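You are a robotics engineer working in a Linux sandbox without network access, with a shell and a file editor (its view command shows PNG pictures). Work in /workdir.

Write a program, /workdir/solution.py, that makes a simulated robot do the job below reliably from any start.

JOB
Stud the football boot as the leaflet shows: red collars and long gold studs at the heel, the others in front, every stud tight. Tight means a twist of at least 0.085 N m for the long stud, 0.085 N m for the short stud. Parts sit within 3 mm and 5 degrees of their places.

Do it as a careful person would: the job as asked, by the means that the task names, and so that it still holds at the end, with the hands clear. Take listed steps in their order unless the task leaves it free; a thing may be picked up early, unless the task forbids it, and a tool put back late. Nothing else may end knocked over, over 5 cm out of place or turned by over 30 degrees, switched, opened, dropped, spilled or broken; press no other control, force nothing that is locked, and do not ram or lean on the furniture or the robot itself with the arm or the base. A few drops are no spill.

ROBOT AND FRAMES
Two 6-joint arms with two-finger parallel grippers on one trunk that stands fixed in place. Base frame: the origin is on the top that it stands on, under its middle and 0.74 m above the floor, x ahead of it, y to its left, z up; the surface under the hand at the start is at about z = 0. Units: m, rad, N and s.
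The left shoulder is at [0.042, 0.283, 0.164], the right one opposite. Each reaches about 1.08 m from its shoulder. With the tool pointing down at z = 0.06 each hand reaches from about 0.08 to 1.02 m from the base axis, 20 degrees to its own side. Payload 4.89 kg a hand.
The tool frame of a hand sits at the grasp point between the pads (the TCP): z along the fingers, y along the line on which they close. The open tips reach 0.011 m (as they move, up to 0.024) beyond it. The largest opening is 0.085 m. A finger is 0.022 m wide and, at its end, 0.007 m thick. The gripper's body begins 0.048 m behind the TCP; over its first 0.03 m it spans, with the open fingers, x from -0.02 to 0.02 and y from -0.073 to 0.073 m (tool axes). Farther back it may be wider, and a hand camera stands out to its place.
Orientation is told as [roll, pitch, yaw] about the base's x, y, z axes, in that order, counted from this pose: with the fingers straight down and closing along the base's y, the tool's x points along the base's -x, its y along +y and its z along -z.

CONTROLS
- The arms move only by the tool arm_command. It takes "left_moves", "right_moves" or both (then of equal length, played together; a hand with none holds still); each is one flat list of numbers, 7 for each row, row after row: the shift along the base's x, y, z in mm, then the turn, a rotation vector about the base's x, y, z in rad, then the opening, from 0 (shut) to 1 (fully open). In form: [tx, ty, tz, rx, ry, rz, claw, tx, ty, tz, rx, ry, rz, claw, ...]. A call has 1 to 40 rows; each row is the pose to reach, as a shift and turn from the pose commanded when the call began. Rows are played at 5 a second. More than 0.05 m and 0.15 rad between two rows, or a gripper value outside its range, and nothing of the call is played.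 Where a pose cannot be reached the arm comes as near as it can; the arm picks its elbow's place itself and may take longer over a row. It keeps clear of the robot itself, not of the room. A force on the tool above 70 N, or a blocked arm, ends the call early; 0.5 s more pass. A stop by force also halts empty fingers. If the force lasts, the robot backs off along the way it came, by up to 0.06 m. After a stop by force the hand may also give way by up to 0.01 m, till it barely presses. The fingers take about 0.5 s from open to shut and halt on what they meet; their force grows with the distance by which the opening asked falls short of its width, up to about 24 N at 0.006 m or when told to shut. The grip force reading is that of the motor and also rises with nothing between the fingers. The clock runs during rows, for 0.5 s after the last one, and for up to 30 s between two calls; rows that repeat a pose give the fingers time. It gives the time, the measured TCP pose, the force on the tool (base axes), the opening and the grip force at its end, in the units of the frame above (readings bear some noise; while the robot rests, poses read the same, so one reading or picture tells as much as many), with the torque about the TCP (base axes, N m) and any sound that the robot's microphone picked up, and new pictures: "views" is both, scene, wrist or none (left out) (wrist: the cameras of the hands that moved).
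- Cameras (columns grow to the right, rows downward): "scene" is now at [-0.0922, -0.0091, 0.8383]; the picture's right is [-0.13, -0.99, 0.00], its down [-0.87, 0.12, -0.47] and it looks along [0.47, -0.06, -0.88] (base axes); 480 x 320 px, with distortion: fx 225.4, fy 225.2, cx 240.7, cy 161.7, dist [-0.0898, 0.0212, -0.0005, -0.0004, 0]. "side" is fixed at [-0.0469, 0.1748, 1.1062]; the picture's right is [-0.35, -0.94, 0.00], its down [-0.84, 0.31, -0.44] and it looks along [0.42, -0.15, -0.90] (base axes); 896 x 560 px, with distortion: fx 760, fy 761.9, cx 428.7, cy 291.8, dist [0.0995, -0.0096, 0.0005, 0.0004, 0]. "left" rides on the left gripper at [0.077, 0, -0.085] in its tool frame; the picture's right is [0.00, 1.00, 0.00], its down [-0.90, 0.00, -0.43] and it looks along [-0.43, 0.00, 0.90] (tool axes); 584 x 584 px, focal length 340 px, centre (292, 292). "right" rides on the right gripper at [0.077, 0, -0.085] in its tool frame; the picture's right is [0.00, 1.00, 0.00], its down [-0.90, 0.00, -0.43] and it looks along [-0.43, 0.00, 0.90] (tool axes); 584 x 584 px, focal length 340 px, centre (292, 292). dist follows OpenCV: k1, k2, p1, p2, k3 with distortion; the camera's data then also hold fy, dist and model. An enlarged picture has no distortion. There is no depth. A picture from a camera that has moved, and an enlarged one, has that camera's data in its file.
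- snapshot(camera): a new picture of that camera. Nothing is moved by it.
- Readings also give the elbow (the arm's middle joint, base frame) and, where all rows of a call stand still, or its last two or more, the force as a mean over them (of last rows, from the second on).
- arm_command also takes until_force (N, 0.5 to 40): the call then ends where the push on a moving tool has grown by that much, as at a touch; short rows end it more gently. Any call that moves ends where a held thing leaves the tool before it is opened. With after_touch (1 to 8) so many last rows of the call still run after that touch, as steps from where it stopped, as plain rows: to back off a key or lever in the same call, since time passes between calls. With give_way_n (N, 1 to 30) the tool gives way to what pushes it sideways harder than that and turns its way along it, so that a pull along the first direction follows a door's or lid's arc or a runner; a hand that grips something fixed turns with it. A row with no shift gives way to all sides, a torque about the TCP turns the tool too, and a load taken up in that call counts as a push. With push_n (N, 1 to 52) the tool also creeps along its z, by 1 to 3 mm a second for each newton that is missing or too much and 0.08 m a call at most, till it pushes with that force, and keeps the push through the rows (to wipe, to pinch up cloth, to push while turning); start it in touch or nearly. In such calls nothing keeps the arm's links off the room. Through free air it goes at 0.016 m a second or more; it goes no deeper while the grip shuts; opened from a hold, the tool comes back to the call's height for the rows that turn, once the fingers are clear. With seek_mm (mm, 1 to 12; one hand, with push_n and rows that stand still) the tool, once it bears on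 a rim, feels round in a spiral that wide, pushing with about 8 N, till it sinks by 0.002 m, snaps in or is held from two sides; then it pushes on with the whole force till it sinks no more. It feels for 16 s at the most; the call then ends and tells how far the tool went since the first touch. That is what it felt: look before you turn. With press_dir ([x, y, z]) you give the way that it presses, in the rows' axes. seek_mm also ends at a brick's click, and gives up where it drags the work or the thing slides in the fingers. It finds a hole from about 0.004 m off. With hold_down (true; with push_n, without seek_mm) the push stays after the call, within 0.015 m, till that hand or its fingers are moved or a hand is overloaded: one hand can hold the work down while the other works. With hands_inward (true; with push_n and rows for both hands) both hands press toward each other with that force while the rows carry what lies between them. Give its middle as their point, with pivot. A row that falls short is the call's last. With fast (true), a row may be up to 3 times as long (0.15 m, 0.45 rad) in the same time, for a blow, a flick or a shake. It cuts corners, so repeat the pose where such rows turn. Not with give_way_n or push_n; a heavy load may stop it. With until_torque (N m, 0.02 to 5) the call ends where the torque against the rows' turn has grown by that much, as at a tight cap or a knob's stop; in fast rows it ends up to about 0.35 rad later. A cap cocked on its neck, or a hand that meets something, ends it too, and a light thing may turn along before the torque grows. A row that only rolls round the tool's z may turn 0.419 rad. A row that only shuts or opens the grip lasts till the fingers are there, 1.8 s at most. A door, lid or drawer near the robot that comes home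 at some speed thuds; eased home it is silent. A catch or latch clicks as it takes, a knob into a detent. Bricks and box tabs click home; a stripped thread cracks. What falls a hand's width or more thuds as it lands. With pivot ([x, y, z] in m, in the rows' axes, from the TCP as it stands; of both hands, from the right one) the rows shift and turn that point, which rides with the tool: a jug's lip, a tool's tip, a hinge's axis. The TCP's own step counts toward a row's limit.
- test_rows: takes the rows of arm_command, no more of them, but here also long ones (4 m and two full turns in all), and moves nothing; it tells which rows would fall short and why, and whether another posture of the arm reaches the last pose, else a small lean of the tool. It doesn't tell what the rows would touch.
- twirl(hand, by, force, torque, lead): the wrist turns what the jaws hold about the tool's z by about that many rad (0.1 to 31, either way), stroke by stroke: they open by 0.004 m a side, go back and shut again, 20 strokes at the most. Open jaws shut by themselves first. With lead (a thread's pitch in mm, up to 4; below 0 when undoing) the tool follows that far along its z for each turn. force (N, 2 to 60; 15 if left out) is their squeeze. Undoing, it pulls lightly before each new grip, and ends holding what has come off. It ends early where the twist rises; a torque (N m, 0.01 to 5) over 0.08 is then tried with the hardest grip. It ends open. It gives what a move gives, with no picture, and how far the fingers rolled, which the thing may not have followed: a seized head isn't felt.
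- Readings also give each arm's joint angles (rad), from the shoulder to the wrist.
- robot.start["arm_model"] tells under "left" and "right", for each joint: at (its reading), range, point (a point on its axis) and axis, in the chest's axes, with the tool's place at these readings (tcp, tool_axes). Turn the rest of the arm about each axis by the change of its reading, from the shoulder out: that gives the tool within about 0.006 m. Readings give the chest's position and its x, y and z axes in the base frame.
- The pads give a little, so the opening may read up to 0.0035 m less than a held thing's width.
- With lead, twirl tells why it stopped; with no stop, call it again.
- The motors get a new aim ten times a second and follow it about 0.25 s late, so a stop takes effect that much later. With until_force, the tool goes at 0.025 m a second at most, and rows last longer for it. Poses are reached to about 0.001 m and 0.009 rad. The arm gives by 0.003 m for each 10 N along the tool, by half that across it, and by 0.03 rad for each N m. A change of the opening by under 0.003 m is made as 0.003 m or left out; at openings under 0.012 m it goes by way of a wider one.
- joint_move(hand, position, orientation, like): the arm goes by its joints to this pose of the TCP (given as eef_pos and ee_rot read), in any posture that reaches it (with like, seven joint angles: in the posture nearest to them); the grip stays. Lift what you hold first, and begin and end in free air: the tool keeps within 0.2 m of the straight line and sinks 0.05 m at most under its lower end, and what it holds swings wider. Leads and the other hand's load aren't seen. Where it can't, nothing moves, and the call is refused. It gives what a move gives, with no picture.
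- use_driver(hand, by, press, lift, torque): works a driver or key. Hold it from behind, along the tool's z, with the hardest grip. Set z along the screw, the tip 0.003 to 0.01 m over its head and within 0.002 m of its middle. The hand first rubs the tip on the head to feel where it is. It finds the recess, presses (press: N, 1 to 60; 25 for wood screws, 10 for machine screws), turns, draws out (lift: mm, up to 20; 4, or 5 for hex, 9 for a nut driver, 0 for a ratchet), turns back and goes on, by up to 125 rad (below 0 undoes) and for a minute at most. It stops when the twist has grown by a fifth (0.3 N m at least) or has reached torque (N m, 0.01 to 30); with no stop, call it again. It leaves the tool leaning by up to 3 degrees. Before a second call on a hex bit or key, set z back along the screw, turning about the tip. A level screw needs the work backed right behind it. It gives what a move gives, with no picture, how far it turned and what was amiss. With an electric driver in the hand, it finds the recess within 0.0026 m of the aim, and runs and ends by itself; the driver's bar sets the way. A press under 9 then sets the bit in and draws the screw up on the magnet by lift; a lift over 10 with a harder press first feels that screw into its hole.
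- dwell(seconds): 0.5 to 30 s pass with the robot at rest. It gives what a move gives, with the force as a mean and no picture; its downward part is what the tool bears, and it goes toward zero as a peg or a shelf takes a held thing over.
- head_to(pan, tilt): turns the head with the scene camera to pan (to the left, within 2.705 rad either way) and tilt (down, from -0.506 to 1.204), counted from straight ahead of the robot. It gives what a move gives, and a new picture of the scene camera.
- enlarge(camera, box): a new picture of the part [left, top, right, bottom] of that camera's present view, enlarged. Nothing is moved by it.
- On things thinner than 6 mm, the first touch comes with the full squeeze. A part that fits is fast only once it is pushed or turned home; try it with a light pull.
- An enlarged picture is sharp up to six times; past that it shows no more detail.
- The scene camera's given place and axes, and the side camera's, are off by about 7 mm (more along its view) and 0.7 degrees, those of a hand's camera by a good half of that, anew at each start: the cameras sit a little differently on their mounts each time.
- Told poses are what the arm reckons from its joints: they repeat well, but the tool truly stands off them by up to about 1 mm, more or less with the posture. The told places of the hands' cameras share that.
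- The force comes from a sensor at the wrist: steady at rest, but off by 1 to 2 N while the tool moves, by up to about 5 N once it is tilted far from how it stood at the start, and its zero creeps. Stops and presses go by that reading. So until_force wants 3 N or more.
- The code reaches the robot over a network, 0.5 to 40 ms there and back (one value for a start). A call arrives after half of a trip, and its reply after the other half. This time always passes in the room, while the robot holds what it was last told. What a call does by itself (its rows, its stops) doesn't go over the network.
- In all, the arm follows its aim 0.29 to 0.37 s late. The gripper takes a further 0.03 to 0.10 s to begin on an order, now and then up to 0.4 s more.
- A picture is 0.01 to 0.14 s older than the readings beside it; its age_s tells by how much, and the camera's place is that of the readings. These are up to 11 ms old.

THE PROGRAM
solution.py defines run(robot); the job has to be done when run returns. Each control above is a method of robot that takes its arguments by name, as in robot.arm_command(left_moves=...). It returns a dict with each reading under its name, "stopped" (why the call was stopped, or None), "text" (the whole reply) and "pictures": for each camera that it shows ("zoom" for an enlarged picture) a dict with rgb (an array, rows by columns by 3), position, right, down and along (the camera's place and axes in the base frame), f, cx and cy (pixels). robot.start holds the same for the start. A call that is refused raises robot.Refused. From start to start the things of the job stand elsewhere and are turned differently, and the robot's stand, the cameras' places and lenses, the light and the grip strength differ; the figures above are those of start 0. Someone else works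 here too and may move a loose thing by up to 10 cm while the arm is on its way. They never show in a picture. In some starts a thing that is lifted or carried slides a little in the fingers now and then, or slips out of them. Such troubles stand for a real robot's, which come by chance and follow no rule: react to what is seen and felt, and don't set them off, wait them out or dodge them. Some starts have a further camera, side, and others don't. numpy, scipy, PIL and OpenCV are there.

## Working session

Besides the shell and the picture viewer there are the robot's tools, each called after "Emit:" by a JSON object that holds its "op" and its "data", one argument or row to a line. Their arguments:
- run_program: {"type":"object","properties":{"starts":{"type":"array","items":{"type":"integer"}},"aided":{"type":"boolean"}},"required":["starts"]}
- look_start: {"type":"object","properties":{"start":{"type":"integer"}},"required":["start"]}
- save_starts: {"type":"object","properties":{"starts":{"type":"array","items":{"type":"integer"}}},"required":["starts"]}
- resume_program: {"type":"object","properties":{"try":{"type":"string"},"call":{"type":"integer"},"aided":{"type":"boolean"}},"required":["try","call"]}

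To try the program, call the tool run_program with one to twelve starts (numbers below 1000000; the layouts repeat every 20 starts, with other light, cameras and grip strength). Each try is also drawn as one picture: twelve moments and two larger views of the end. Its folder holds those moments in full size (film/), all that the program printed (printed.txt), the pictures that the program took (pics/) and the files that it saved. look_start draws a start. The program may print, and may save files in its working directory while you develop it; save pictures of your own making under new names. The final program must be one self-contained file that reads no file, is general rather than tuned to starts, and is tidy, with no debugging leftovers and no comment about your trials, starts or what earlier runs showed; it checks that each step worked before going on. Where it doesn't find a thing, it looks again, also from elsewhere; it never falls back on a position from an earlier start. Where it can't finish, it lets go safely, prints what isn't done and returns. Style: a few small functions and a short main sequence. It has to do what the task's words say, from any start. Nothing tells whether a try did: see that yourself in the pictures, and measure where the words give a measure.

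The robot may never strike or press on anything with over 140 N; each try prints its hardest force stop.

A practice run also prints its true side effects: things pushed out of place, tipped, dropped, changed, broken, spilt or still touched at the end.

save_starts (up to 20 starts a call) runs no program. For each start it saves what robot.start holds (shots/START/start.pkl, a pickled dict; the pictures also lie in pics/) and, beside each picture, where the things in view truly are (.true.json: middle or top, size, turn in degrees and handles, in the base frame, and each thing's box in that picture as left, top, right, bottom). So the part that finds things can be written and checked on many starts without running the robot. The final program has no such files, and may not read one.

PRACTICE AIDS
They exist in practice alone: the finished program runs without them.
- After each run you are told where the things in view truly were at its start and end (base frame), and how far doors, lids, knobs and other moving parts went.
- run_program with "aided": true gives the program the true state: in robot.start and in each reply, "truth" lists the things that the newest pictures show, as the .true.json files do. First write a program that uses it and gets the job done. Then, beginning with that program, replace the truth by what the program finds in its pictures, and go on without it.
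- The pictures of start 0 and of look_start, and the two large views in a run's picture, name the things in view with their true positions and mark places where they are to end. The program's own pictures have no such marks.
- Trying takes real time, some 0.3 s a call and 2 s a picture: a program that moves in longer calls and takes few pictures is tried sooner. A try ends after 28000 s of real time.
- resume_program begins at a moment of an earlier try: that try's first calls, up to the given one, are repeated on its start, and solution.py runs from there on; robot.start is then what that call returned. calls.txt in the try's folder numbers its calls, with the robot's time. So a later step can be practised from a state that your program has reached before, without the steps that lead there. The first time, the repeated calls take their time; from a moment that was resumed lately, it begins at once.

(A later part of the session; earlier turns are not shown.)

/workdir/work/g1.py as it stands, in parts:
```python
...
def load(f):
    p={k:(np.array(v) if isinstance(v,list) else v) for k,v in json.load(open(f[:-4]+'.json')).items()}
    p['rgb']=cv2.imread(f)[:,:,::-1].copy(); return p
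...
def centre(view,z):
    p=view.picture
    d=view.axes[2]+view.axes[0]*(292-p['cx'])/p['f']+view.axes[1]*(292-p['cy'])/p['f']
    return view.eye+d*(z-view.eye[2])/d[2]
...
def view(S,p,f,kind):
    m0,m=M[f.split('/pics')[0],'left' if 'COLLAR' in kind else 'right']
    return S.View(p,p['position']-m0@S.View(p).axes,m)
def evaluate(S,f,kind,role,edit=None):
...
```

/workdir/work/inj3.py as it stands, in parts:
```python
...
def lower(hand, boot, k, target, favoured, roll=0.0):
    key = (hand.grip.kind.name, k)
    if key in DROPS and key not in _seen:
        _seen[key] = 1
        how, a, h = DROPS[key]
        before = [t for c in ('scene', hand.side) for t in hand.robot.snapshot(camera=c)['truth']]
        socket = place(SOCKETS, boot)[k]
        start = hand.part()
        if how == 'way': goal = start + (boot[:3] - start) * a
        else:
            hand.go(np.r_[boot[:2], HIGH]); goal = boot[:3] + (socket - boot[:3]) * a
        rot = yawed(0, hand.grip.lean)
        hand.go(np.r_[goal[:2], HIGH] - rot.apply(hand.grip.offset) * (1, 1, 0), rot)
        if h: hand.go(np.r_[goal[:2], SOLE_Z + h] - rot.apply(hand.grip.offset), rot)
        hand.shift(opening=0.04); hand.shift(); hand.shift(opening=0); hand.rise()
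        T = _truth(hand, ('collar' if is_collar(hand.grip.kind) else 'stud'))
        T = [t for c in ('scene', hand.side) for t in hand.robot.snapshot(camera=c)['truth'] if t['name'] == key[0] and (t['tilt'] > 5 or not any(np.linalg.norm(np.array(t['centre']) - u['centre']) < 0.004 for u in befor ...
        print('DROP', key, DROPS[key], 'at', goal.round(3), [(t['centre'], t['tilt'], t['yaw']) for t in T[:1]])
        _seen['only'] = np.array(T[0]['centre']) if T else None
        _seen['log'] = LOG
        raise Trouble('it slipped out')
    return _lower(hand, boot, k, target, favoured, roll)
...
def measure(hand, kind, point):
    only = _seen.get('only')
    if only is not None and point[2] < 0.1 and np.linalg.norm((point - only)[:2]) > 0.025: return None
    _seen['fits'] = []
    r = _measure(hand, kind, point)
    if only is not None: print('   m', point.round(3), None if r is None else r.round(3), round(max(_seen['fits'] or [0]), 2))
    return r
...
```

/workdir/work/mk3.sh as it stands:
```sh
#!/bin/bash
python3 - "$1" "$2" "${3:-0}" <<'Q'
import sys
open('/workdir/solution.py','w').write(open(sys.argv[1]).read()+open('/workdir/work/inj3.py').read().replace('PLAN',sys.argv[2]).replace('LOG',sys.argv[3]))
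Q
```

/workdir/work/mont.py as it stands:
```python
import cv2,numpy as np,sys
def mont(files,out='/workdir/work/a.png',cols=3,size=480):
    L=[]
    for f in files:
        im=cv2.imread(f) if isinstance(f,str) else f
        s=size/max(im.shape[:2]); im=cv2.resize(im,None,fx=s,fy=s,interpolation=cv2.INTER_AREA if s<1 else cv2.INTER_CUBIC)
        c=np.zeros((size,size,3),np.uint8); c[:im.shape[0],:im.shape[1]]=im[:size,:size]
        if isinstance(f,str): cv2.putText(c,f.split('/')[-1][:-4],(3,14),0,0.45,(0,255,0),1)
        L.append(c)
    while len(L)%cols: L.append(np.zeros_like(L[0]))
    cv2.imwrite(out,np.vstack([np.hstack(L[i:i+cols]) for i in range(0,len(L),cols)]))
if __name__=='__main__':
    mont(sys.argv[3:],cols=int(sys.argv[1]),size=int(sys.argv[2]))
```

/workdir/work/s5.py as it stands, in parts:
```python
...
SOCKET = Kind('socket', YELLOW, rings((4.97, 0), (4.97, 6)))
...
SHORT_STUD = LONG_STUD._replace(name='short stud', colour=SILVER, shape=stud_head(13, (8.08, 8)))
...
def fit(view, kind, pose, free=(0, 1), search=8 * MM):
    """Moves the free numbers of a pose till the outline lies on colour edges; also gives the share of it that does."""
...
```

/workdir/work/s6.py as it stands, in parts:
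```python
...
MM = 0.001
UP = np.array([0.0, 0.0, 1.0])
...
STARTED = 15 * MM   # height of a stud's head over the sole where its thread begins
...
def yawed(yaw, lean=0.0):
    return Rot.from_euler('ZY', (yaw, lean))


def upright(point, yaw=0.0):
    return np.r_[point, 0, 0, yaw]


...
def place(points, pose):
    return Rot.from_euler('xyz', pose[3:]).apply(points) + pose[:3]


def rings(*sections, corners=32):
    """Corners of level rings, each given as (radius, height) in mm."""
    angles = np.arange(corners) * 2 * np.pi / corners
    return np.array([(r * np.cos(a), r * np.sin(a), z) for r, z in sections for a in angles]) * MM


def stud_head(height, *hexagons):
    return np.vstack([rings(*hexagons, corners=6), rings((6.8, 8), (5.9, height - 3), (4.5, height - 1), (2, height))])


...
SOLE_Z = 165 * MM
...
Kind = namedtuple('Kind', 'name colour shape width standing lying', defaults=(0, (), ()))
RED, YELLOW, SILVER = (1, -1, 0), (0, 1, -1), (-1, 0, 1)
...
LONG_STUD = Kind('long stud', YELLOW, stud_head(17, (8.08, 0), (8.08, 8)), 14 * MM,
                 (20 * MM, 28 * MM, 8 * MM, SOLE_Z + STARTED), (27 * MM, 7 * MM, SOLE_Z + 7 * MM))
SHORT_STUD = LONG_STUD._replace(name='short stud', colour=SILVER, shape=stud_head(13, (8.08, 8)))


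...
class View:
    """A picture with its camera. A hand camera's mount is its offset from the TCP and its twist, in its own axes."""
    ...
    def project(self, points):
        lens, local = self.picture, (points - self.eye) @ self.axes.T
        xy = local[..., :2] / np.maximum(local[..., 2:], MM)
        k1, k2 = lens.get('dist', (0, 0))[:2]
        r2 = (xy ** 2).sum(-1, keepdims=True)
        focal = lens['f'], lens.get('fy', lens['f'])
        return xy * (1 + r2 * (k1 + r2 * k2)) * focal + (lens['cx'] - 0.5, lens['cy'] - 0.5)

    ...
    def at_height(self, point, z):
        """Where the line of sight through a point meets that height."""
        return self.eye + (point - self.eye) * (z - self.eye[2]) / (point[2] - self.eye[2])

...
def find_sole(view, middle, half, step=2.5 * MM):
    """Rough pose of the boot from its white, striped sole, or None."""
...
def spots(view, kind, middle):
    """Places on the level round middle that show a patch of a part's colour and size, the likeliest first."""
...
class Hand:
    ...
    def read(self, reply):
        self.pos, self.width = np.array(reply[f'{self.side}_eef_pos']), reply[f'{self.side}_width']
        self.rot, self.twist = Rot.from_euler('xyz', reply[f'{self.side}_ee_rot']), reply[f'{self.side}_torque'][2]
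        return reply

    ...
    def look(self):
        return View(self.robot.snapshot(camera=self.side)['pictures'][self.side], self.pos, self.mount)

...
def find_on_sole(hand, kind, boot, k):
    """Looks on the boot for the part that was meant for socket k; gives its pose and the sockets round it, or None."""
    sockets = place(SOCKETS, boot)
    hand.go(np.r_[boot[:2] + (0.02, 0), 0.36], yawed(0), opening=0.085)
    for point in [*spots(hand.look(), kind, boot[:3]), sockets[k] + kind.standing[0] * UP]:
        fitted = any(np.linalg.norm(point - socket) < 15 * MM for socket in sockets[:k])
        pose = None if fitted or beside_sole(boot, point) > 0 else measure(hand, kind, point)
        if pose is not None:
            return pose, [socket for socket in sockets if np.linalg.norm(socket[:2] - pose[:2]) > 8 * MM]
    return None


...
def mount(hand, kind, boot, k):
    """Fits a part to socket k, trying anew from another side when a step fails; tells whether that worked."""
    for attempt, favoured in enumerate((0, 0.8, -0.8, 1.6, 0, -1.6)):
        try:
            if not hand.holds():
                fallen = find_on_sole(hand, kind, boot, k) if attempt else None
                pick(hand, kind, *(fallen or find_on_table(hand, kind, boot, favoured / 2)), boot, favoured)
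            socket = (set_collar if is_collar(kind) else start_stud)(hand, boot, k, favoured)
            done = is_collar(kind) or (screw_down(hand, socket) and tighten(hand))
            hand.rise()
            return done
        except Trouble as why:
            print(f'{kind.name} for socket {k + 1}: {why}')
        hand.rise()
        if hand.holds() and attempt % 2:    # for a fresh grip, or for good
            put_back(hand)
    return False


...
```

View /workdir/work/a.png

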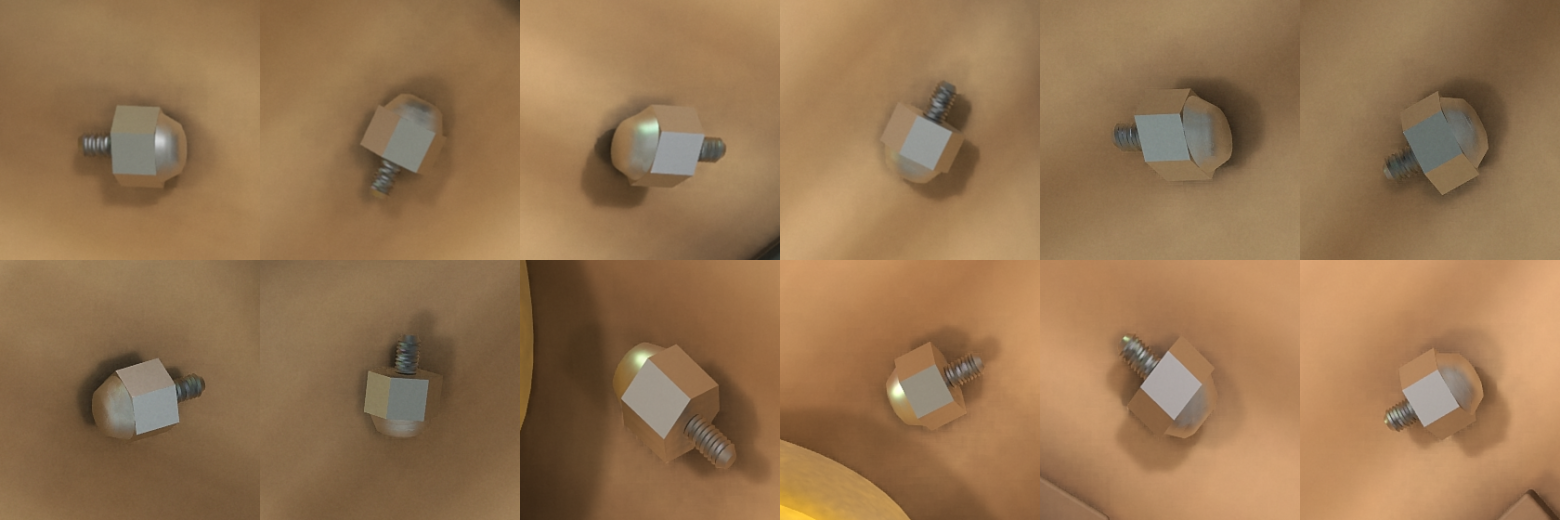

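```bash
cd /workdir; cat > work/h2.py <<'P'
import sys; sys.path.insert(0,'/workdir/work')
import numpy as np, s6 as S
from g1 import *
from multiprocessing import Pool
R=pickle.load(open('/workdir/work/lying_short.pkl','rb'))
Y=[21,175,159,-140,159,-59]
flat=[(x,7,z) for x in(-4,4) for z in(0,8)]
shapes={
 'flat+dome':flat+[(-4,5,9),(4,5,9),(-3.5,4,11),(3.5,4,11),(-1.5,2.5,12.4),(1.5,2.5,12.4)],
 'flat+dome2':flat+[(-3,5,10.5),(3,5,10.5),(-1.5,4,11.8),(1.5,4,11.8)],
 'flat':flat,
 'flat+shank':flat+[(-2,1,-7),(2,1,-7)],
}
def job(a):
    name,i,f=a
    k=S.SHORT_STUD._replace(shape=np.array(shapes[name])*1e-3)
    v=S.View(load('/workdir/'+f)); pt=centre(v,.026); pt[2]=.02
    L=[S.fit(v,k,np.r_[v.at_height(pt,.007),np.pi/2,0,y],(0,1,5)) for y in np.arange(10)*np.pi/5]
    p,s=max(L,key=lambda r:r[1])
    return name,i,round(float(s),2),int((np.degrees(p[5])-Y[i]+180)%360-180)
if __name__=='__main__':
    J=[(n,i,f) for n in shapes for i,(t,L) in enumerate(R) for f in L[:4]]
    O=Pool(4).map(job,J)
    for n in shapes: print(n,[(s,e) for m,i,s,e in O if m==n])
P
nproc; time python3 work/h2.py
```

```text
2
flat+dome [(0.67, 179), (0.76, 179), (0.74, 179), (0.72, -91), (0.69, -155), (0.67, -156), (0.75, -155), (0.75, 114), (0.69, 0), (0.71, 1), (0.72, 0), (0.65, 0), (0.68, 90), (0.72, 90), (0.93, 1), (0.64, 90), (0.85, -179), (0.81, -179), (0.79, -179), (0.82, 179), (0.86, -138), (0.86, -139), (0.85, -138), (0.78, -138)]
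flat+dome2 [(0.74, 179), (0.72, 179), (0.83, -179), (0.85, 179), (0.75, 24), (0.75, 24), (0.79, -155), (0.68, -155), (0.78, 0), (0.68, 0), (0.71, 0), (0.75, -89), (0.76, 0), (0.79, 0), (0.75, 0), (0.75, 0), (0.78, -179), (0.69, 179), (0.71, -179), (0.74, 179), (0.82, -139), (0.68, -138), (0.82, -139), (0.79, -139)]
flat [(0.75, 89), (0.72, 89), (0.75, 0), (0.76, 0), (0.75, -65), (0.74, -155), (0.75, -155), (0.76, -155), (0.79, -179), (0.82, -179), (0.75, -179), (0.99, -179), (0.76, -89), (0.78, -179), (1.0, 90), (0.76, -179), (0.76, -89), (0.81, 0), (0.78, -179), (0.78, -179), (0.75, 40), (0.74, 40), (0.75, 41), (0.74, 41)]
flat+shank [(0.56, 2), (0.51, 175), (0.71, 0), (0.61, -1), (0.6, -65), (0.46, -153), (0.67, -157), (0.5, -162), (0.57, 90), (0.49, -88), (0.57, 90), (0.56, -88), (0.65, 0), (0.75, 179), (0.68, -179), (0.76, 179), (0.53, -5), (0.5, -3), (0.58, -3), (0.51, 172), (0.43, -152), (0.5, 44), (0.49, -133), (0.46, -133)]
real	0m27.628s
user	0m51.901s
sys	0m2.477s
```

```bash
cd /workdir; cat > work/h3.py <<'P'
import sys; sys.path.insert(0,'/workdir/work')
import numpy as np, s6 as S, cv2
from g1 import *
from multiprocessing import Pool
R=pickle.load(open('/workdir/work/lying_short.pkl','rb'))
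Y=[21,175+24,159,-140,159,-59+42]
def poly(h): return h+[(-x,y,z) for x,y,z in h[::-1]]
shapes={
 'a':poly([(2,1,-7),(2,1,0),(4,7,0),(4,7,8),(2,4,11.5)]),
 'b':poly([(2,1,-6.5),(2,1,-1),(4,7,0),(4,7,8)]),
 'c':poly([(2.2,0.5,-7),(2.2,0.5,0),(4,7,0),(4,7,8),(3,4.5,11)]),
}
def outline(view, shape, pose, count=72):
    px = view.project(S.place(shape, pose))
    hull = np.arange(len(shape))
    if cv2.contourArea(px.astype(np.float32),True)<0: hull=hull[::-1]; S.FLIP=1
    hull = np.r_[hull, hull[0]]
    sides = np.diff(px[hull], axis=0)
    length = np.r_[0, np.cumsum(np.linalg.norm(sides, axis=1))]
    at = (np.arange(count) + 0.5) / count * length[-1]
    points = np.stack([np.interp(at, length, c) for c in shape[hull].T], 1)
    normals = sides[np.searchsorted(length, at) - 1] @ [[0, -1], [1, 0]]
    return points, view.project(S.place(points, pose)), normals / np.linalg.norm(normals, axis=1, keepdims=True)
S.outline=outline; S.FLIP=0
def job(a):
    name,i,f=a
    k=S.SHORT_STUD._replace(shape=np.array(shapes[name])*1e-3)
    v=S.View(load('/workdir/'+f)); pt=centre(v,.026); pt[2]=.02
    L=[S.fit(v,k,np.r_[v.at_height(pt,.007),np.pi/2,0,y],(0,1,5)) for y in np.arange(10)*np.pi/5]
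    p,s=max(L,key=lambda r:r[1])
    s2=max(r[1] for r in L if abs((r[0][5]-p[5]+np.pi)%(2*np.pi)-np.pi)>0.7)
    return name,i,round(float(s),2),round(float(s2),2),int((np.degrees(p[5])-Y[i]+180)%360-180),S.FLIP
if __name__=='__main__':
    J=[(n,i,f) for n in shapes for i,(t,L) in enumerate(R) for f in L[:4]]
    O=Pool(2).map(job,J)
    print(O[0][-1])
    for n in shapes: print(n,[(s,t,e) for m,i,s,t,e,_ in O if m==n])
P
time python3 work/h3.py
```

```text
0
a [(0.51, 0.31, 179), (0.51, 0.39, -178), (0.72, 0.43, 179), (0.65, 0.35, -179), (0.47, 0.43, -179), (0.26, 0.25, -94), (0.56, 0.42, -178), (0.36, 0.31, 1), (0.32, 0.29, -89), (0.29, 0.28, 92), (0.4, 0.38, -179), (0.43, 0.4, -89), (0.43, 0.43, -179), (0.57, 0.4, -177), (0.5, 0.5, -178), (0.5, 0.47, 178), (0.6, 0.36, 178), (0.56, 0.31, 177), (0.57, 0.35, 178), (0.56, 0.35, 175), (0.53, 0.4, -179), (0.53, 0.44, 179), (0.54, 0.42, -177), (0.43, 0.38, 0)]
b [(0.61, 0.47, 0), (0.65, 0.38, 0), (0.61, 0.6, 179), (0.61, 0.56, 0), (0.53, 0.47, 0), (0.42, 0.38, -90), (0.61, 0.61, -179), (0.56, 0.49, 0), (0.62, 0.4, 179), (0.57, 0.39, -88), (0.62, 0.4, -179), (0.62, 0.56, -179), (0.6, 0.44, 0), (0.69, 0.6, -178), (0.51, 0.51, -179), (0.62, 0.58, -179), (0.65, 0.49, 179), (0.42, 0.4, -89), (0.54, 0.46, 179), (0.44, 0.43, -89), (0.71, 0.62, 179), (0.58, 0.4, 0), (0.65, 0.64, 179), (0.67, 0.62, 179)]
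c [(0.51, 0.4, 177), (0.47, 0.38, 0), (0.61, 0.47, 179), (0.6, 0.43, 178), (0.49, 0.46, 0), (0.28, 0.26, 171), (0.58, 0.47, -177), (0.42, 0.36, 0), (0.44, 0.35, -2), (0.33, 0.31, -91), (0.47, 0.39, 179), (0.51, 0.4, -179), (0.47, 0.39, 0), (0.53, 0.42, -179), (0.46, 0.43, -87), (0.57, 0.44, 0), (0.5, 0.36, 178), (0.61, 0.4, 178), (0.65, 0.38, 178), (0.54, 0.44, 178), (0.53, 0.49, -177), (0.54, 0.44, 176), (0.46, 0.43, -176), (0.44, 0.31, -1)]
real	0m22.140s
user	0m41.665s
sys	0m1.662s
```

```bash
cd /workdir; cat > work/h4.py <<'P'
from h3 import *
import mont,h2
def job(a):
    name,f=a
    sh=np.array(shapes[name])*1e-3
    k=S.SHORT_STUD._replace(shape=sh)
    v=S.View(load('/workdir/'+f)); pt=centre(v,.026); pt[2]=.02
    L=[S.fit(v,k,np.r_[v.at_height(pt,.007),np.pi/2,0,y],(0,1,5)) for y in np.arange(10)*np.pi/5]
    p,s=max(L,key=lambda r:r[1])
    im=v.rgb[:,:,::-1].copy(); px=v.project(S.place(sh,p))
    cv2.polylines(im,[np.int32(px)],True,(0,0,255),1)
    im=im[150:430,150:430].copy(); cv2.putText(im,'%.2f'%s,(3,20),0,.7,(0,255,0),2)
    return im
if __name__=='__main__':
    mont.mont(Pool(2).map(job,[('a',L[j]) for j in(0,1,3) for t,L in R]),cols=6,size=260)
P
cd work; python3 h4.py
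```

```text
(no output)
```

View /workdir/work/a.png

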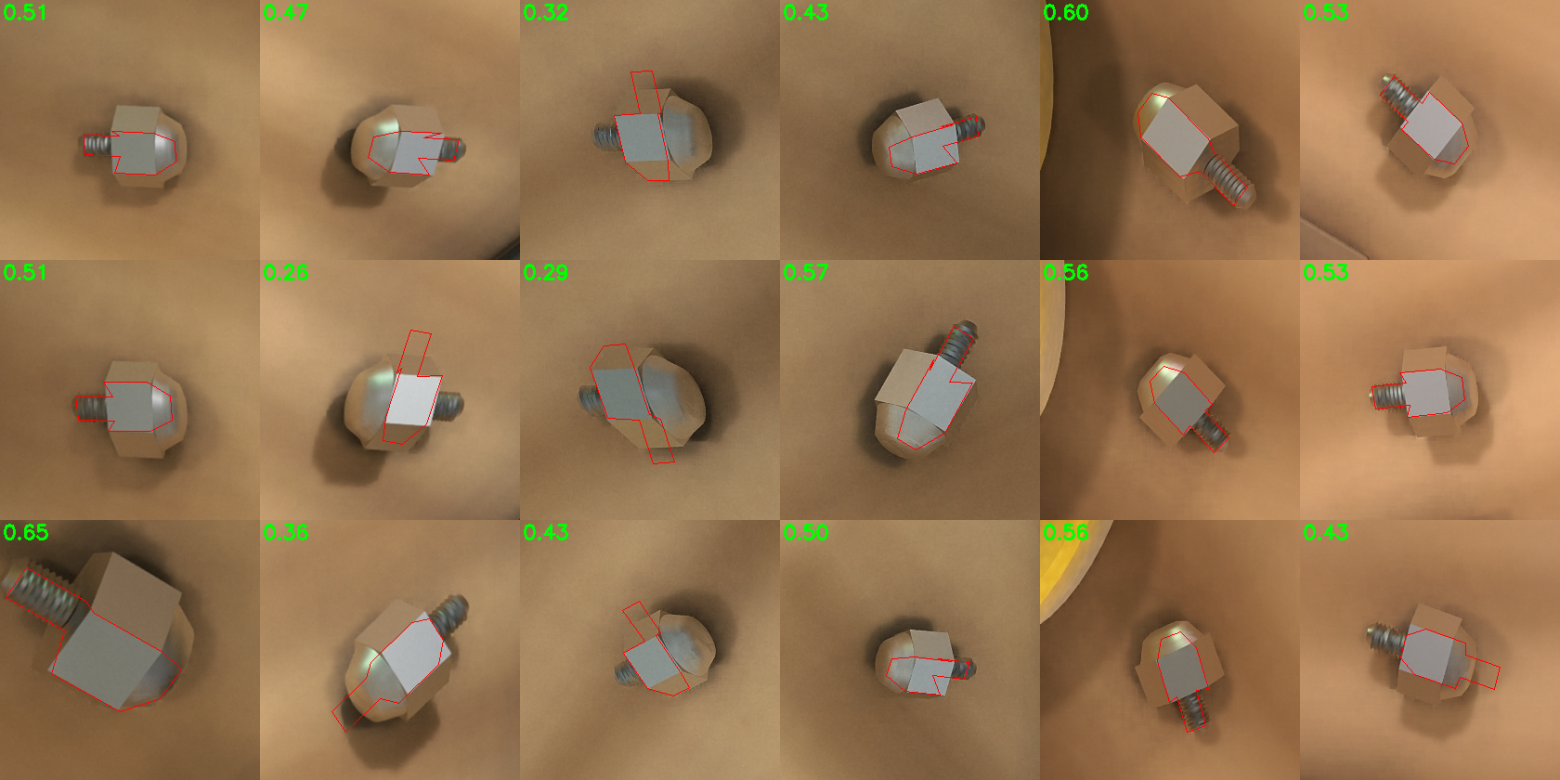

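```bash
cd /workdir/work; cat > h5.py <<'P'
from h3 import *
import h3
h3.Y=[201,19,339,40,339,163]
h3.shapes.clear()
h3.shapes.update({
 'd':poly([(2.3,0.5,-7.7),(2.3,0.5,-1),(4,7,0),(4,7,8),(2,4,11.5)]),
 'e':poly([(2.3,0.5,-7.7),(2.3,0.5,-1.5),(4,7,0),(4,7,8),(4,4.5,8.5),(2.5,3.5,11.5)]),
 'f':poly([(2.3,0.5,-7.7),(2.3,0.5,-2),(2.3,7,0),(4,7,0),(4,7,8),(2,4.5,11)]),
 'g':poly([(2.3,0.5,-7.7),(2.3,0.5,-2),(4,7,0),(4,7,8),(0.5,5.5,10)]),
 'h':poly([(2.1,0.5,-7.7),(2.1,0.5,-2.5),(4,7,0),(4,7,8),(2,4,11.5)]),
})
if __name__=='__main__':
    J=[(n,i,f) for n in shapes for i,(t,L) in enumerate(R) for f in L[:7]]
    O=Pool(2).map(job,J)
    for n in shapes:
        A=[(s,abs(e)<10) for m,i,s,t,e,_ in O if m==n]
        print(n,len(A),'right>0.5',sum(s>.5 and ok for s,ok in A),'wrong>0.5',sum(s>.5 and not ok for s,ok in A),'median right %.2f'%np.median([s for s,ok in A if ok]),'n right',sum(ok for s,ok in A))
P
time python3 h5.py
```

```text
d 38 right>0.5 12 wrong>0.5 1 median right 0.52 n right 22
e 38 right>0.5 18 wrong>0.5 1 median right 0.52 n right 28
f 38 right>0.5 14 wrong>0.5 0 median right 0.50 n right 29
g 38 right>0.5 11 wrong>0.5 2 median right 0.50 n right 29
h 38 right>0.5 22 wrong>0.5 3 median right 0.58 n right 28
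real	0m57.144s
user	1m48.396s
sys	0m4.612s
```

```bash
cd /workdir; for f in $(grep -l "slipped" runs/*/printed.txt); do grep -q DROP $f || echo $f $(grep -m2 slipped $f | cut -c1-80); done; ls runs | grep -c start
```

```text
runs/023_start25/printed.txt yellow collar for socket 3: it slipped out
runs/027_start7401/printed.txt yellow collar for socket 4: it slipped out
runs/033_start52416/printed.txt red collar for socket 1: it slipped out
runs/035_start81301/printed.txt long stud for socket 2: it slipped out
142
```

```bash
cd /workdir/work; cat > h6.py <<'P'
import sys; sys.path.insert(0,'/workdir/work')
import numpy as np, s6 as S
from g1 import *
from multiprocessing import Pool
R=pickle.load(open('/workdir/work/lying_short.pkl','rb'))
Y=[201,19,339,40,339,163]
flat=np.array([(x,7,z) for x in(-4,4) for z in(0,8)])*1e-3
shapes={
 'a':[flat,S.rings((2.2,-7.7),(2.2,-2))],
 'b':[flat,S.rings((2.0,-7.5),(2.0,-1))],
 'c':[flat,np.array([(x,0.5,z) for x in(-2.1,2.1) for z in(-7.7,-2)])*1e-3],
 'd':[flat,np.array([(x,1,z) for x in(-2.1,2.1) for z in(-7.5,-0.5)])*1e-3],
}
_o=S.outline
S.outline=lambda view,shape,pose: tuple(map(np.vstack,zip(*[_o(view,p,pose,72//len(shape)) for p in shape])))
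def job(a):
    name,i,f=a
    k=S.SHORT_STUD._replace(shape=shapes[name])
    v=S.View(load('/workdir/'+f)); pt=centre(v,.026); pt[2]=.02
    L=[S.fit(v,k,np.r_[v.at_height(pt,.007),np.pi/2,0,y],(0,1,5)) for y in np.arange(10)*np.pi/5]
    p,s=max(L,key=lambda r:r[1])
    return name,i,round(float(s),2),int((np.degrees(p[5])-Y[i]+180)%360-180)
if __name__=='__main__':
    J=[(n,i,f) for n in shapes for i,(t,L) in enumerate(R) for f in L[:7]]
    O=Pool(2).map(job,J)
    for n in shapes:
        A=[(s,abs(e)<10) for m,i,s,e in O if m==n]
        print(n,len(A),'right>0.5',sum(s>.5 and ok for s,ok in A),'wrong>0.5',sum(s>.5 and not ok for s,ok in A),'median right %.2f'%np.median([s for s,ok in A if ok]),'n right',sum(ok for s,ok in A),[(i,s,e) for m,i,s,e in O if m==n and abs(e)>=10])
P
time python3 h6.py
```

```text
a 38 right>0.5 4 wrong>0.5 0 median right 0.47 n right 15 [(0, 0.38, -90), (0, 0.36, -90), (0, 0.49, -92), (0, 0.38, -90), (1, 0.38, 90), (1, 0.36, 90), (1, 0.36, 90), (1, 0.36, 90), (2, 0.4, -89), (2, 0.44, -89), (2, 0.39, 90), (2, 0.49, 89), (2, 0.49, -89), (2, 0.39, 90), (3, 0.42, -179), (4, 0.38, 90), (4, 0.39, 90), (4, 0.43, 177), (4, 0.38, 90), (5, 0.38, -90), (5, 0.38, -90), (5, 0.38, -91), (5, 0.36, -91)]
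b 38 right>0.5 11 wrong>0.5 0 median right 0.54 n right 17 [(0, 0.38, -90), (0, 0.36, -90), (0, 0.38, 89), (1, 0.42, -89), (1, 0.36, 90), (1, 0.39, 90), (1, 0.36, 90), (2, 0.42, 90), (2, 0.43, 90), (2, 0.5, -89), (2, 0.5, 90), (2, 0.4, -175), (3, 0.42, -178), (4, 0.38, 90), (4, 0.39, 90), (4, 0.38, 90), (5, 0.38, -91), (5, 0.38, -179), (5, 0.38, -90), (5, 0.4, 178), (5, 0.4, 179)]
c 38 right>0.5 13 wrong>0.5 0 median right 0.56 n right 18 [(0, 0.38, -90), (0, 0.36, -90), (0, 0.26, 18), (0, 0.38, 89), (1, 0.38, 90), (1, 0.36, 90), (1, 0.39, 90), (1, 0.36, 90), (2, 0.42, 90), (2, 0.47, 90), (2, 0.38, 90), (2, 0.5, -89), (2, 0.47, 90), (2, 0.39, 90), (4, 0.38, 90), (4, 0.39, 90), (4, 0.38, 90), (5, 0.38, -90), (5, 0.38, -90), (5, 0.36, -91)]
d 38 right>0.5 11 wrong>0.5 0 median right 0.50 n right 23 [(0, 0.36, -179), (0, 0.39, -90), (1, 0.39, -89), (1, 0.38, 90), (1, 0.36, 90), (2, 0.39, 90), (2, 0.42, -89), (2, 0.47, -89), (2, 0.39, 90), (4, 0.38, 90), (4, 0.39, 90), (4, 0.42, -90), (5, 0.38, -90), (5, 0.43, 178), (5, 0.42, 179)]
real	0m51.783s
user	1m36.595s
sys	0m4.629s
```

```bash
cd /workdir; cat runs/023_start25/printed.txt | cut -c1-150 | head; for r in 023_start25 027_start7401 033_start52416; do echo $r; python3 - $r <<'P'
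import sys
L=[l.split() for l in open(f'/workdir/runs/{sys.argv[1]}/calls.txt')]
s=''.join({'arm_command':'a','enlarge':'E','snapshot':'S','test_rows':'t','twirl':'W'}.get(l[3],'?') for l in L[50:])
import re
print('  ',' '.join(re.sub('t+','t',x)[:40] for x in s.split('S')[:9]))
P
done
```

```text
real time 2449
yellow collar for socket 3: it slipped out

023_start25
   a EtaaEaaaaaaataEaaaaaEaa EtaaEaaaaaaataEaaaaaEaaaaa EtaaEaaaaaaataEaaaaaaWaWaW aaaa aa EtaaEaaaaaaataEaaaaaaWaWaW aaaa aaaaa
027_start7401
   a EtaaEaaaEaaaataEaaaaaEaa EtaaEaa EtaaEaaaEaaaataEaaaaaEaaaaa EtaaEaaaEaaaataEaaaaaaWaWaWaa EtaaEaaaEaaaataEaaaaaaWaWaWaaaaa EtaaEaaaEaaaataEaaaaaEaa EtaaEaaaEaaaaa EtaaEaaaEaaaataEaaaaaEaa
033_start52416
   a EtaaEaaaEaaaataaa EtaaEaaaEaaaataEaaaaaEaa a a a aa a a
```

```bash
cd /workdir; python3 - <<'P'
p='/workdir/work/s6.py'
s=open(p).read()
def rep(a,b,n=1):
    global s
    assert s.count(a)==n,(a,s.count(a))
    s=s.replace(a,b)
rep("""                 (20 * MM, 28 * MM, 8 * MM, SOLE_Z + STARTED), (27 * MM, 7 * MM, SOLE_Z + 7 * MM))
SHORT_STUD = LONG_STUD._replace(name='short stud', colour=SILVER, shape=stud_head(13, (8.08, 8)))
""","""                 (20 * MM, 28 * MM, 8 * MM, SOLE_Z + 8 * MM, SOLE_Z + STARTED), (27 * MM, 7 * MM, SOLE_Z + 7 * MM))
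# Silver mirrors its ground: only the top of a standing stud shows, and only against wood.
SHORT_STUD = Kind('short stud', SILVER, stud_head(13, (8.08, 8)), 14 * MM, (20 * MM, 28 * MM, 8 * MM))
""")
rep("for point in [*spots(hand.look(), kind, boot[:3]), sockets[k] + kind.standing[0] * UP]:","for point in spots(hand.look(), kind, boot[:3]):")
rep("find_on_sole(hand, kind, boot, k) if attempt else None","find_on_sole(hand, kind, boot, k) if attempt % 2 else None")
open(p,'w').write(s)
p='/workdir/work/inj3.py'
s=open(p).read()
s=s.replace("rot = yawed(0, hand.grip.lean)","rot = yawed(0, hand.grip.lean + (0.5 if how == 'tip' else 0))").replace("if only is not None: print('   m'","if only is not None and r is not None: print('   m'")
open(p,'w').write(s)
P
work/mk3.sh work/s6.py "(0,1), {('long stud',0):('sole',0.2,0),('long stud',1):('tip',0.2,0.03)}" 0
```

```text
(no output)
```

Emit:
{"op": "run_program", "data": {
  "starts": [7,8,12],
  "aided": true
}}

```text
start 7: the program ran to its end; ended at 407 s after 319 calls; force stops 0; side effects: none; picture: runs/040_start7/film.png
truly, at the start (base frame, m): football boot middle [0.357, 0.09, 0.086], turned -1.0 degrees; red stud collar middle [0.364, 0.301, 0.014], turned -89.0 degrees; red stud collar middle [0.305, 0.21, 0.014], turned -89.0 degrees; yellow stud collar middle [0.312, 0.304, 0.014], turned 56.0 degrees; yellow stud collar middle [0.305, 0.255, 0.014], turned -89.0 degrees; yellow stud collar middle [0.365, 0.256, 0.014], turned -89.0 degrees; yellow stud collar middle [0.365, 0.211, 0.014], turned -89.0 degrees; long stud middle [0.296, -0.219, 0.025], turned -90.0 degrees; long stud middle [0.356, -0.264, 0.025], turned -90.0 degrees; short stud middle [0.297, -0.174, 0.023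], turned -90.0 degrees; short stud middle [0.357, -0.174, 0.023], turned -90.0 degrees; short stud middle [0.356, -0.219, 0.023], turned -90.0 degrees; short stud middle [0.296, -0.264, 0.023], turned -90.0 degrees; boot leaflet middle [0.568, 0.398, 0.133], turned -92.0 degrees; stud board middle [0.326, -0.219, 0.01], turned -90.0 degrees
truly, at the end (base frame, m): football boot middle [0.357, 0.09, 0.086], turned -1.0 degrees; red stud collar middle [0.259, 0.113, 0.17], turned -89.0 degrees; red stud collar middle [0.258, 0.071, 0.17], turned -89.0 degrees; yellow stud collar middle [0.312, 0.304, 0.014], turned 56.0 degrees; yellow stud collar middle [0.305, 0.255, 0.014], turned -89.0 degrees; yellow stud collar middle [0.365, 0.256, 0.014], turned -89.0 degrees; yellow stud collar middle [0.365, 0.211, 0.014], turned -89.0 degrees; long stud middle [0.259, 0.113, 0.183], turned 7.0 degrees; long stud middle [0.398, 0.081, 0.172], turned -79.0 degrees; short stud middle [0.297, -0.174, 0.023], turned -90.0 degrees; short stud middle [0.357, -0.174, 0.023], turned -90.0 degrees; short stud middle [0.356, -0.219, 0.023], turned -90.0 degrees; short stud middle [0.296, -0.264, 0.023], turned -90.0 degrees
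right camera: too few sockets are made out
right camera: too few sockets are made out
DROP ('long stud', 0) ('sole', 0.2, 0) at [0.337 0.094 0.165] [([0.35, 0.078, 0.172], 90, 166.0)]
long stud for socket 1: it slipped out
   m [0.349 0.077 0.165] [ 0.351  0.083  0.172  1.571  0.    -0.229] 0.83
   m [0.351 0.083 0.172] [ 0.351  0.083  0.172  1.571  0.    -0.223] 0.62
   started
Not done: the long stud for socket 1.
DROP ('long stud', 1) ('tip', 0.2, 0.03) at [0.337 0.086 0.165] [([0.398, 0.081, 0.172], 90, -79.0)]
long stud for socket 2: it slipped out
   m [0.397 0.083 0.165] [0.403 0.083 0.172 1.571 0.    4.919] 0.82
long stud for socket 2: it is out of reach
long stud for socket 2: none is in sight
   m [0.396 0.082 0.165] [0.403 0.083 0.172 1.571 0.    4.911] 0.82
long stud for socket 2: it is out of reach
long stud for socket 2: none is in sight
   m [0.396 0.082 0.165] [0.403 0.083 0.172 1.571 0.    4.915] 0.83
long stud for socket 2: it is out of reach
Not done: the long stud for socket 2.

start 8: the program ran to its end; ended at 350 s after 227 calls; force stops 0; side effects: none; picture: runs/040_start8/film.png
truly, at the start (base frame, m): football boot middle [0.308, 0.009, 0.086], turned 167.0 degrees; red stud collar middle [0.349, 0.283, 0.014], turned -108.0 degrees; red stud collar middle [0.315, 0.185, 0.014], turned 159.0 degrees; yellow stud collar middle [0.303, 0.267, 0.014], turned -91.0 degrees; yellow stud collar middle [0.302, 0.222, 0.014], turned -91.0 degrees; yellow stud collar middle [0.362, 0.221, 0.014], turned -91.0 degrees; yellow stud collar middle [0.361, 0.176, 0.014], turned -91.0 degrees; long stud middle [0.305, -0.268, 0.025], turned -90.0 degrees; long stud middle [0.364, -0.314, 0.025], turned -90.0 degrees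; short stud middle [0.305, -0.223, 0.023], turned -90.0 degrees; short stud middle [0.365, -0.224, 0.023], turned -90.0 degrees; short stud middle [0.365, -0.269, 0.023], turned -90.0 degrees; short stud middle [0.304, -0.313, 0.023], turned -90.0 degrees; boot leaflet middle [0.571, 0.339, 0.133], turned -90.0 degrees; collar board middle [0.332, 0.221, 0.005], turned -91.0 degrees; stud board middle [0.335, -0.269, 0.01], turned -90.0 degrees
truly, at the end (base frame, m): football boot middle [0.308, 0.009, 0.086], turned 167.0 degrees; red stud collar middle [0.407, 0.008, 0.17], turned -108.0 degrees; red stud collar middle [0.399, -0.033, 0.17], turned 144.0 degrees; yellow stud collar middle [0.303, 0.267, 0.014], turned -91.0 degrees; yellow stud collar middle [0.302, 0.222, 0.014], turned -91.0 degrees; yellow stud collar middle [0.362, 0.221, 0.014], turned -91.0 degrees; yellow stud collar middle [0.361, 0.176, 0.014], turned -91.0 degrees; long stud middle [0.399, -0.033, 0.183], turned 173.0 degrees; long stud middle [0.408, 0.008, 0.183], turned 145.0 degrees; short stud middle [0.305, -0.223, 0.023], turned -90.0 degrees; short stud middle [0.365, -0.224, 0.023], turned -90.0 degrees; short stud middle [0.365, -0.269, 0.023], turned -90.0 degrees; short stud middle [0.304, -0.313, 0.023], turned -90.0 degrees
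DROP ('long stud', 0) ('sole', 0.2, 0) at [0.326 0.001 0.165] [([0.326, 0.0, 0.178], 0, -92.0)]
long stud for socket 1: it slipped out
   m [0.328 0.    0.165] [ 0.326  0.     0.173  0.     0.    -0.04 ] 0.99
   m [0.326 0.    0.173] [ 0.326  0.     0.173  0.     0.    -0.039] 1.0
   started
Not done: the long stud for socket 1.
DROP ('long stud', 1) ('tip', 0.2, 0.03) at [0.328 0.009 0.165] [([0.38, 0.004, 0.172], 90, -90.0)]
long stud for socket 2: it slipped out
   m [0.377 0.004 0.165] [3.840e-01 4.000e-03 1.720e-01 1.571e+00 0.000e+00 4.706e+00] 0.86
   m [0.384 0.004 0.172] [3.840e-01 4.000e-03 1.720e-01 1.571e+00 0.000e+00 4.715e+00] 0.69
   started
Not done: the long stud for socket 2.

start 12: the program ran to its end; ended at 329 s after 230 calls; force stops 0; side effects: none; picture: runs/040_start12/film.png
truly, at the start (base frame, m): football boot middle [0.305, 0.008, 0.086], turned -77.0 degrees; red stud collar middle [0.322, 0.298, 0.014], turned -100.0 degrees; red stud collar middle [0.248, 0.219, 0.014], turned -100.0 degrees; yellow stud collar middle [0.263, 0.308, 0.014], turned -100.0 degrees; yellow stud collar middle [0.255, 0.263, 0.014], turned -100.0 degrees; yellow stud collar middle [0.315, 0.253, 0.014], turned -100.0 degrees; yellow stud collar middle [0.307, 0.209, 0.014], turned -100.0 degrees; long stud middle [0.25, -0.233, 0.025], turned -90.0 degrees; long stud middle [0.31, -0.278, 0.025], turned -90.0 degrees; short stud middle [0.25, -0.188, 0.023], turned -90.0 degrees; short stud middle [0.31, -0.188, 0.023], turned -90.0 degrees; short stud middle [0.31, -0.233, 0.023], turned -90.0 degrees; short stud middle [0.25, -0.278, 0.023], turned -90.0 degrees; boot leaflet middle [0.495, 0.382, 0.133], turned -91.0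 degrees; stud board middle [0.28, -0.233, 0.01], turned -90.0 degrees; yellow duster middle [0.371, -0.478, 0.022], its own corners [[0.342, -0.524, 0.001], [0.256, -0.465, 0.001], [0.408, -0.506, 0.052], [0.43, -0.561, 0.001]], 20% lying open
truly, at the end (base frame, m): football boot middle [0.305, 0.008, 0.086], turned -77.0 degrees; red stud collar middle [0.262, 0.098, 0.17], turned -102.0 degrees; red stud collar middle [0.303, 0.108, 0.17], turned -82.0 degrees; yellow stud collar middle [0.263, 0.308, 0.014], turned -100.0 degrees; yellow stud collar middle [0.255, 0.263, 0.014], turned -100.0 degrees; yellow stud collar middle [0.315, 0.253, 0.014], turned -100.0 degrees; yellow stud collar middle [0.307, 0.209, 0.014], turned -100.0 degrees; long stud middle [0.262, 0.098, 0.183], turned -46.0 degrees; long stud middle [0.303, 0.108, 0.183], turned 173.0 degrees; short stud middle [0.25, -0.188, 0.023], turned -90.0 degrees; short stud middle [0.31, -0.188, 0.023], turned -90.0 degrees; short stud middle [0.31, -0.233, 0.023], turned -90.0 degrees; short stud middle [0.25, -0.278, 0.023], turned -90.0 degrees
DROP ('long stud', 0) ('sole', 0.2, 0) at [0.305 0.028 0.165] [([0.306, 0.028, 0.178], 0, -87.0)]
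long stud for socket 1: it slipped out
   m [0.307 0.029 0.165] [0.305 0.027 0.173 0.    0.    0.069] 0.83
   m [0.305 0.027 0.173] [0.306 0.028 0.173 0.    0.    0.065] 0.94
   started
Not done: the long stud for socket 1.
DROP ('long stud', 1) ('tip', 0.2, 0.03) at [0.297 0.026 0.165] [([0.499, 0.011, 0.007], 90, -99.0)]
long stud for socket 2: it slipped out
   m [ 0.494 -0.     0.02 ] [0.494 0.012 0.007 1.571 0.    1.442] 0.75
   m [0.494 0.012 0.007] [0.495 0.012 0.007 1.571 0.    1.424] 0.75
   started
Not done: the long stud for socket 2.
```

```bash
cd /workdir; cp work/s5.py solution.py; grep -l "too few\|disagree\|sole is not" runs/*/printed.txt; P=runs/040_start7/pics; python3 work/mont.py 5 320 $P/003_scene.png $(ls $P/*_right.png | sed -n 3,21p)
```

```text
runs/040_start7/printed.txt
```

View /workdir/work/a.png

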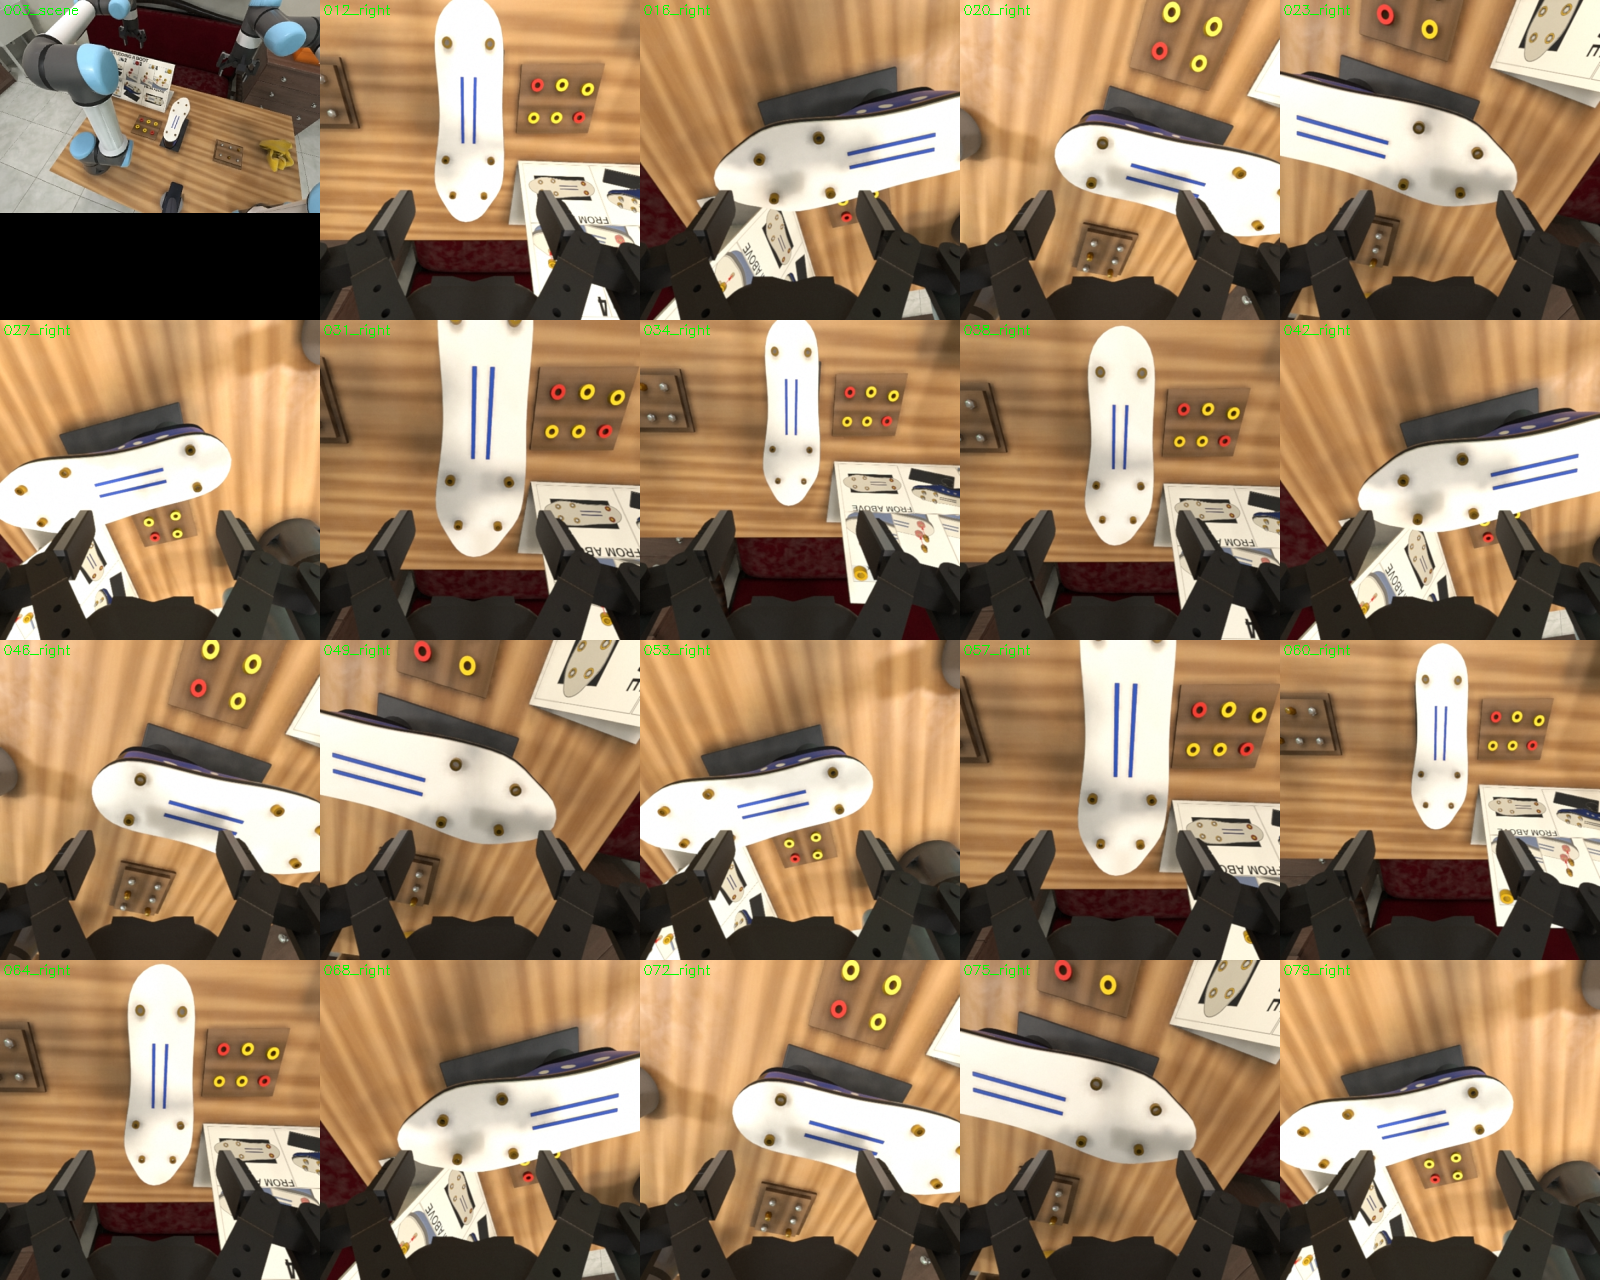

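```bash
cd /workdir/work; cat > k1.py <<'P'
import sys,importlib; sys.path.insert(0,'/workdir/work')
import numpy as np
from g1 import *
S=importlib.import_module(sys.argv[1]) if len(sys.argv)>1 and sys.argv[1].startswith('s') else None
def views(S,run,side,skip=0,edit=None):
    F=[f for f in sorted(glob.glob(f'/workdir/runs/{run}/pics/*_{side}.png')) if int(os.path.basename(f)[:3])>3][skip:skip+6]
    V=[]
    for f in F:
        p=load(f)
        if edit: p['rgb']=edit(p['rgb'])
        v=S.View(p); v.tcp=p['position']+np.zeros(3); V.append(v)
    return V
if __name__=='__main__':
    V=views(S,'040_start7','right')
    boot=S.find_sole(V[0],np.array([.357,.09,.165]),.25); print(boot)
    ims=[]
    for v in V:
        row=[]
        for k,s in enumerate(S.place(S.SOCKETS,boot)):
            if np.all(abs(v.project(s)-(292,210))<(260,180)):
                pose,sup=S.fit(v,S.SOCKET,S.upright(s),search=.01)
                row.append('%d:%.2f(%.1f)'%(k,sup,np.linalg.norm(pose[:3]-s)*1e3))
                c=np.int32(v.project(pose[:3]+[0,0,.003])); 
                im=cv2.resize(cv2.getRectSubPix(v.rgb[:,:,::-1].copy(),(49,49),tuple(map(float,c))),None,fx=4,fy=4,interpolation=cv2.INTER_CUBIC)
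                for q in (S.outline(v,S.SOCKET.shape,pose)[1]-c+24.5)*4: cv2.circle(im,tuple(np.int32(q)),0,(0,0,255))
                cv2.putText(im,'%.2f'%sup,(3,15),0,.5,(255,0,0)); ims.append(im)
        print(*row)
    import mont; mont.mont(ims[:24],cols=8,size=196)
P
python3 k1.py s6
```

```text
[0.357      0.0875     0.165      0.         0.         6.23082543]
0:0.43(7.1) 1:0.38(5.8) 2:0.44(2.6) 3:0.43(1.1) 4:0.40(4.2) 5:0.43(3.2)
2:0.40(11.1) 3:0.39(4.8) 4:0.38(0.7) 5:0.36(4.5)
0:0.36(3.7) 1:0.38(1.4) 2:0.39(10.8)
2:0.39(2.3) 3:0.35(5.1) 4:0.32(5.8) 5:0.40(6.7)
0:0.39(5.7) 1:0.33(4.7) 2:0.32(4.5) 3:0.39(4.8) 4:0.39(5.5)
2:0.36(2.2) 3:0.42(2.7) 4:0.38(5.1) 5:0.38(3.8)
```

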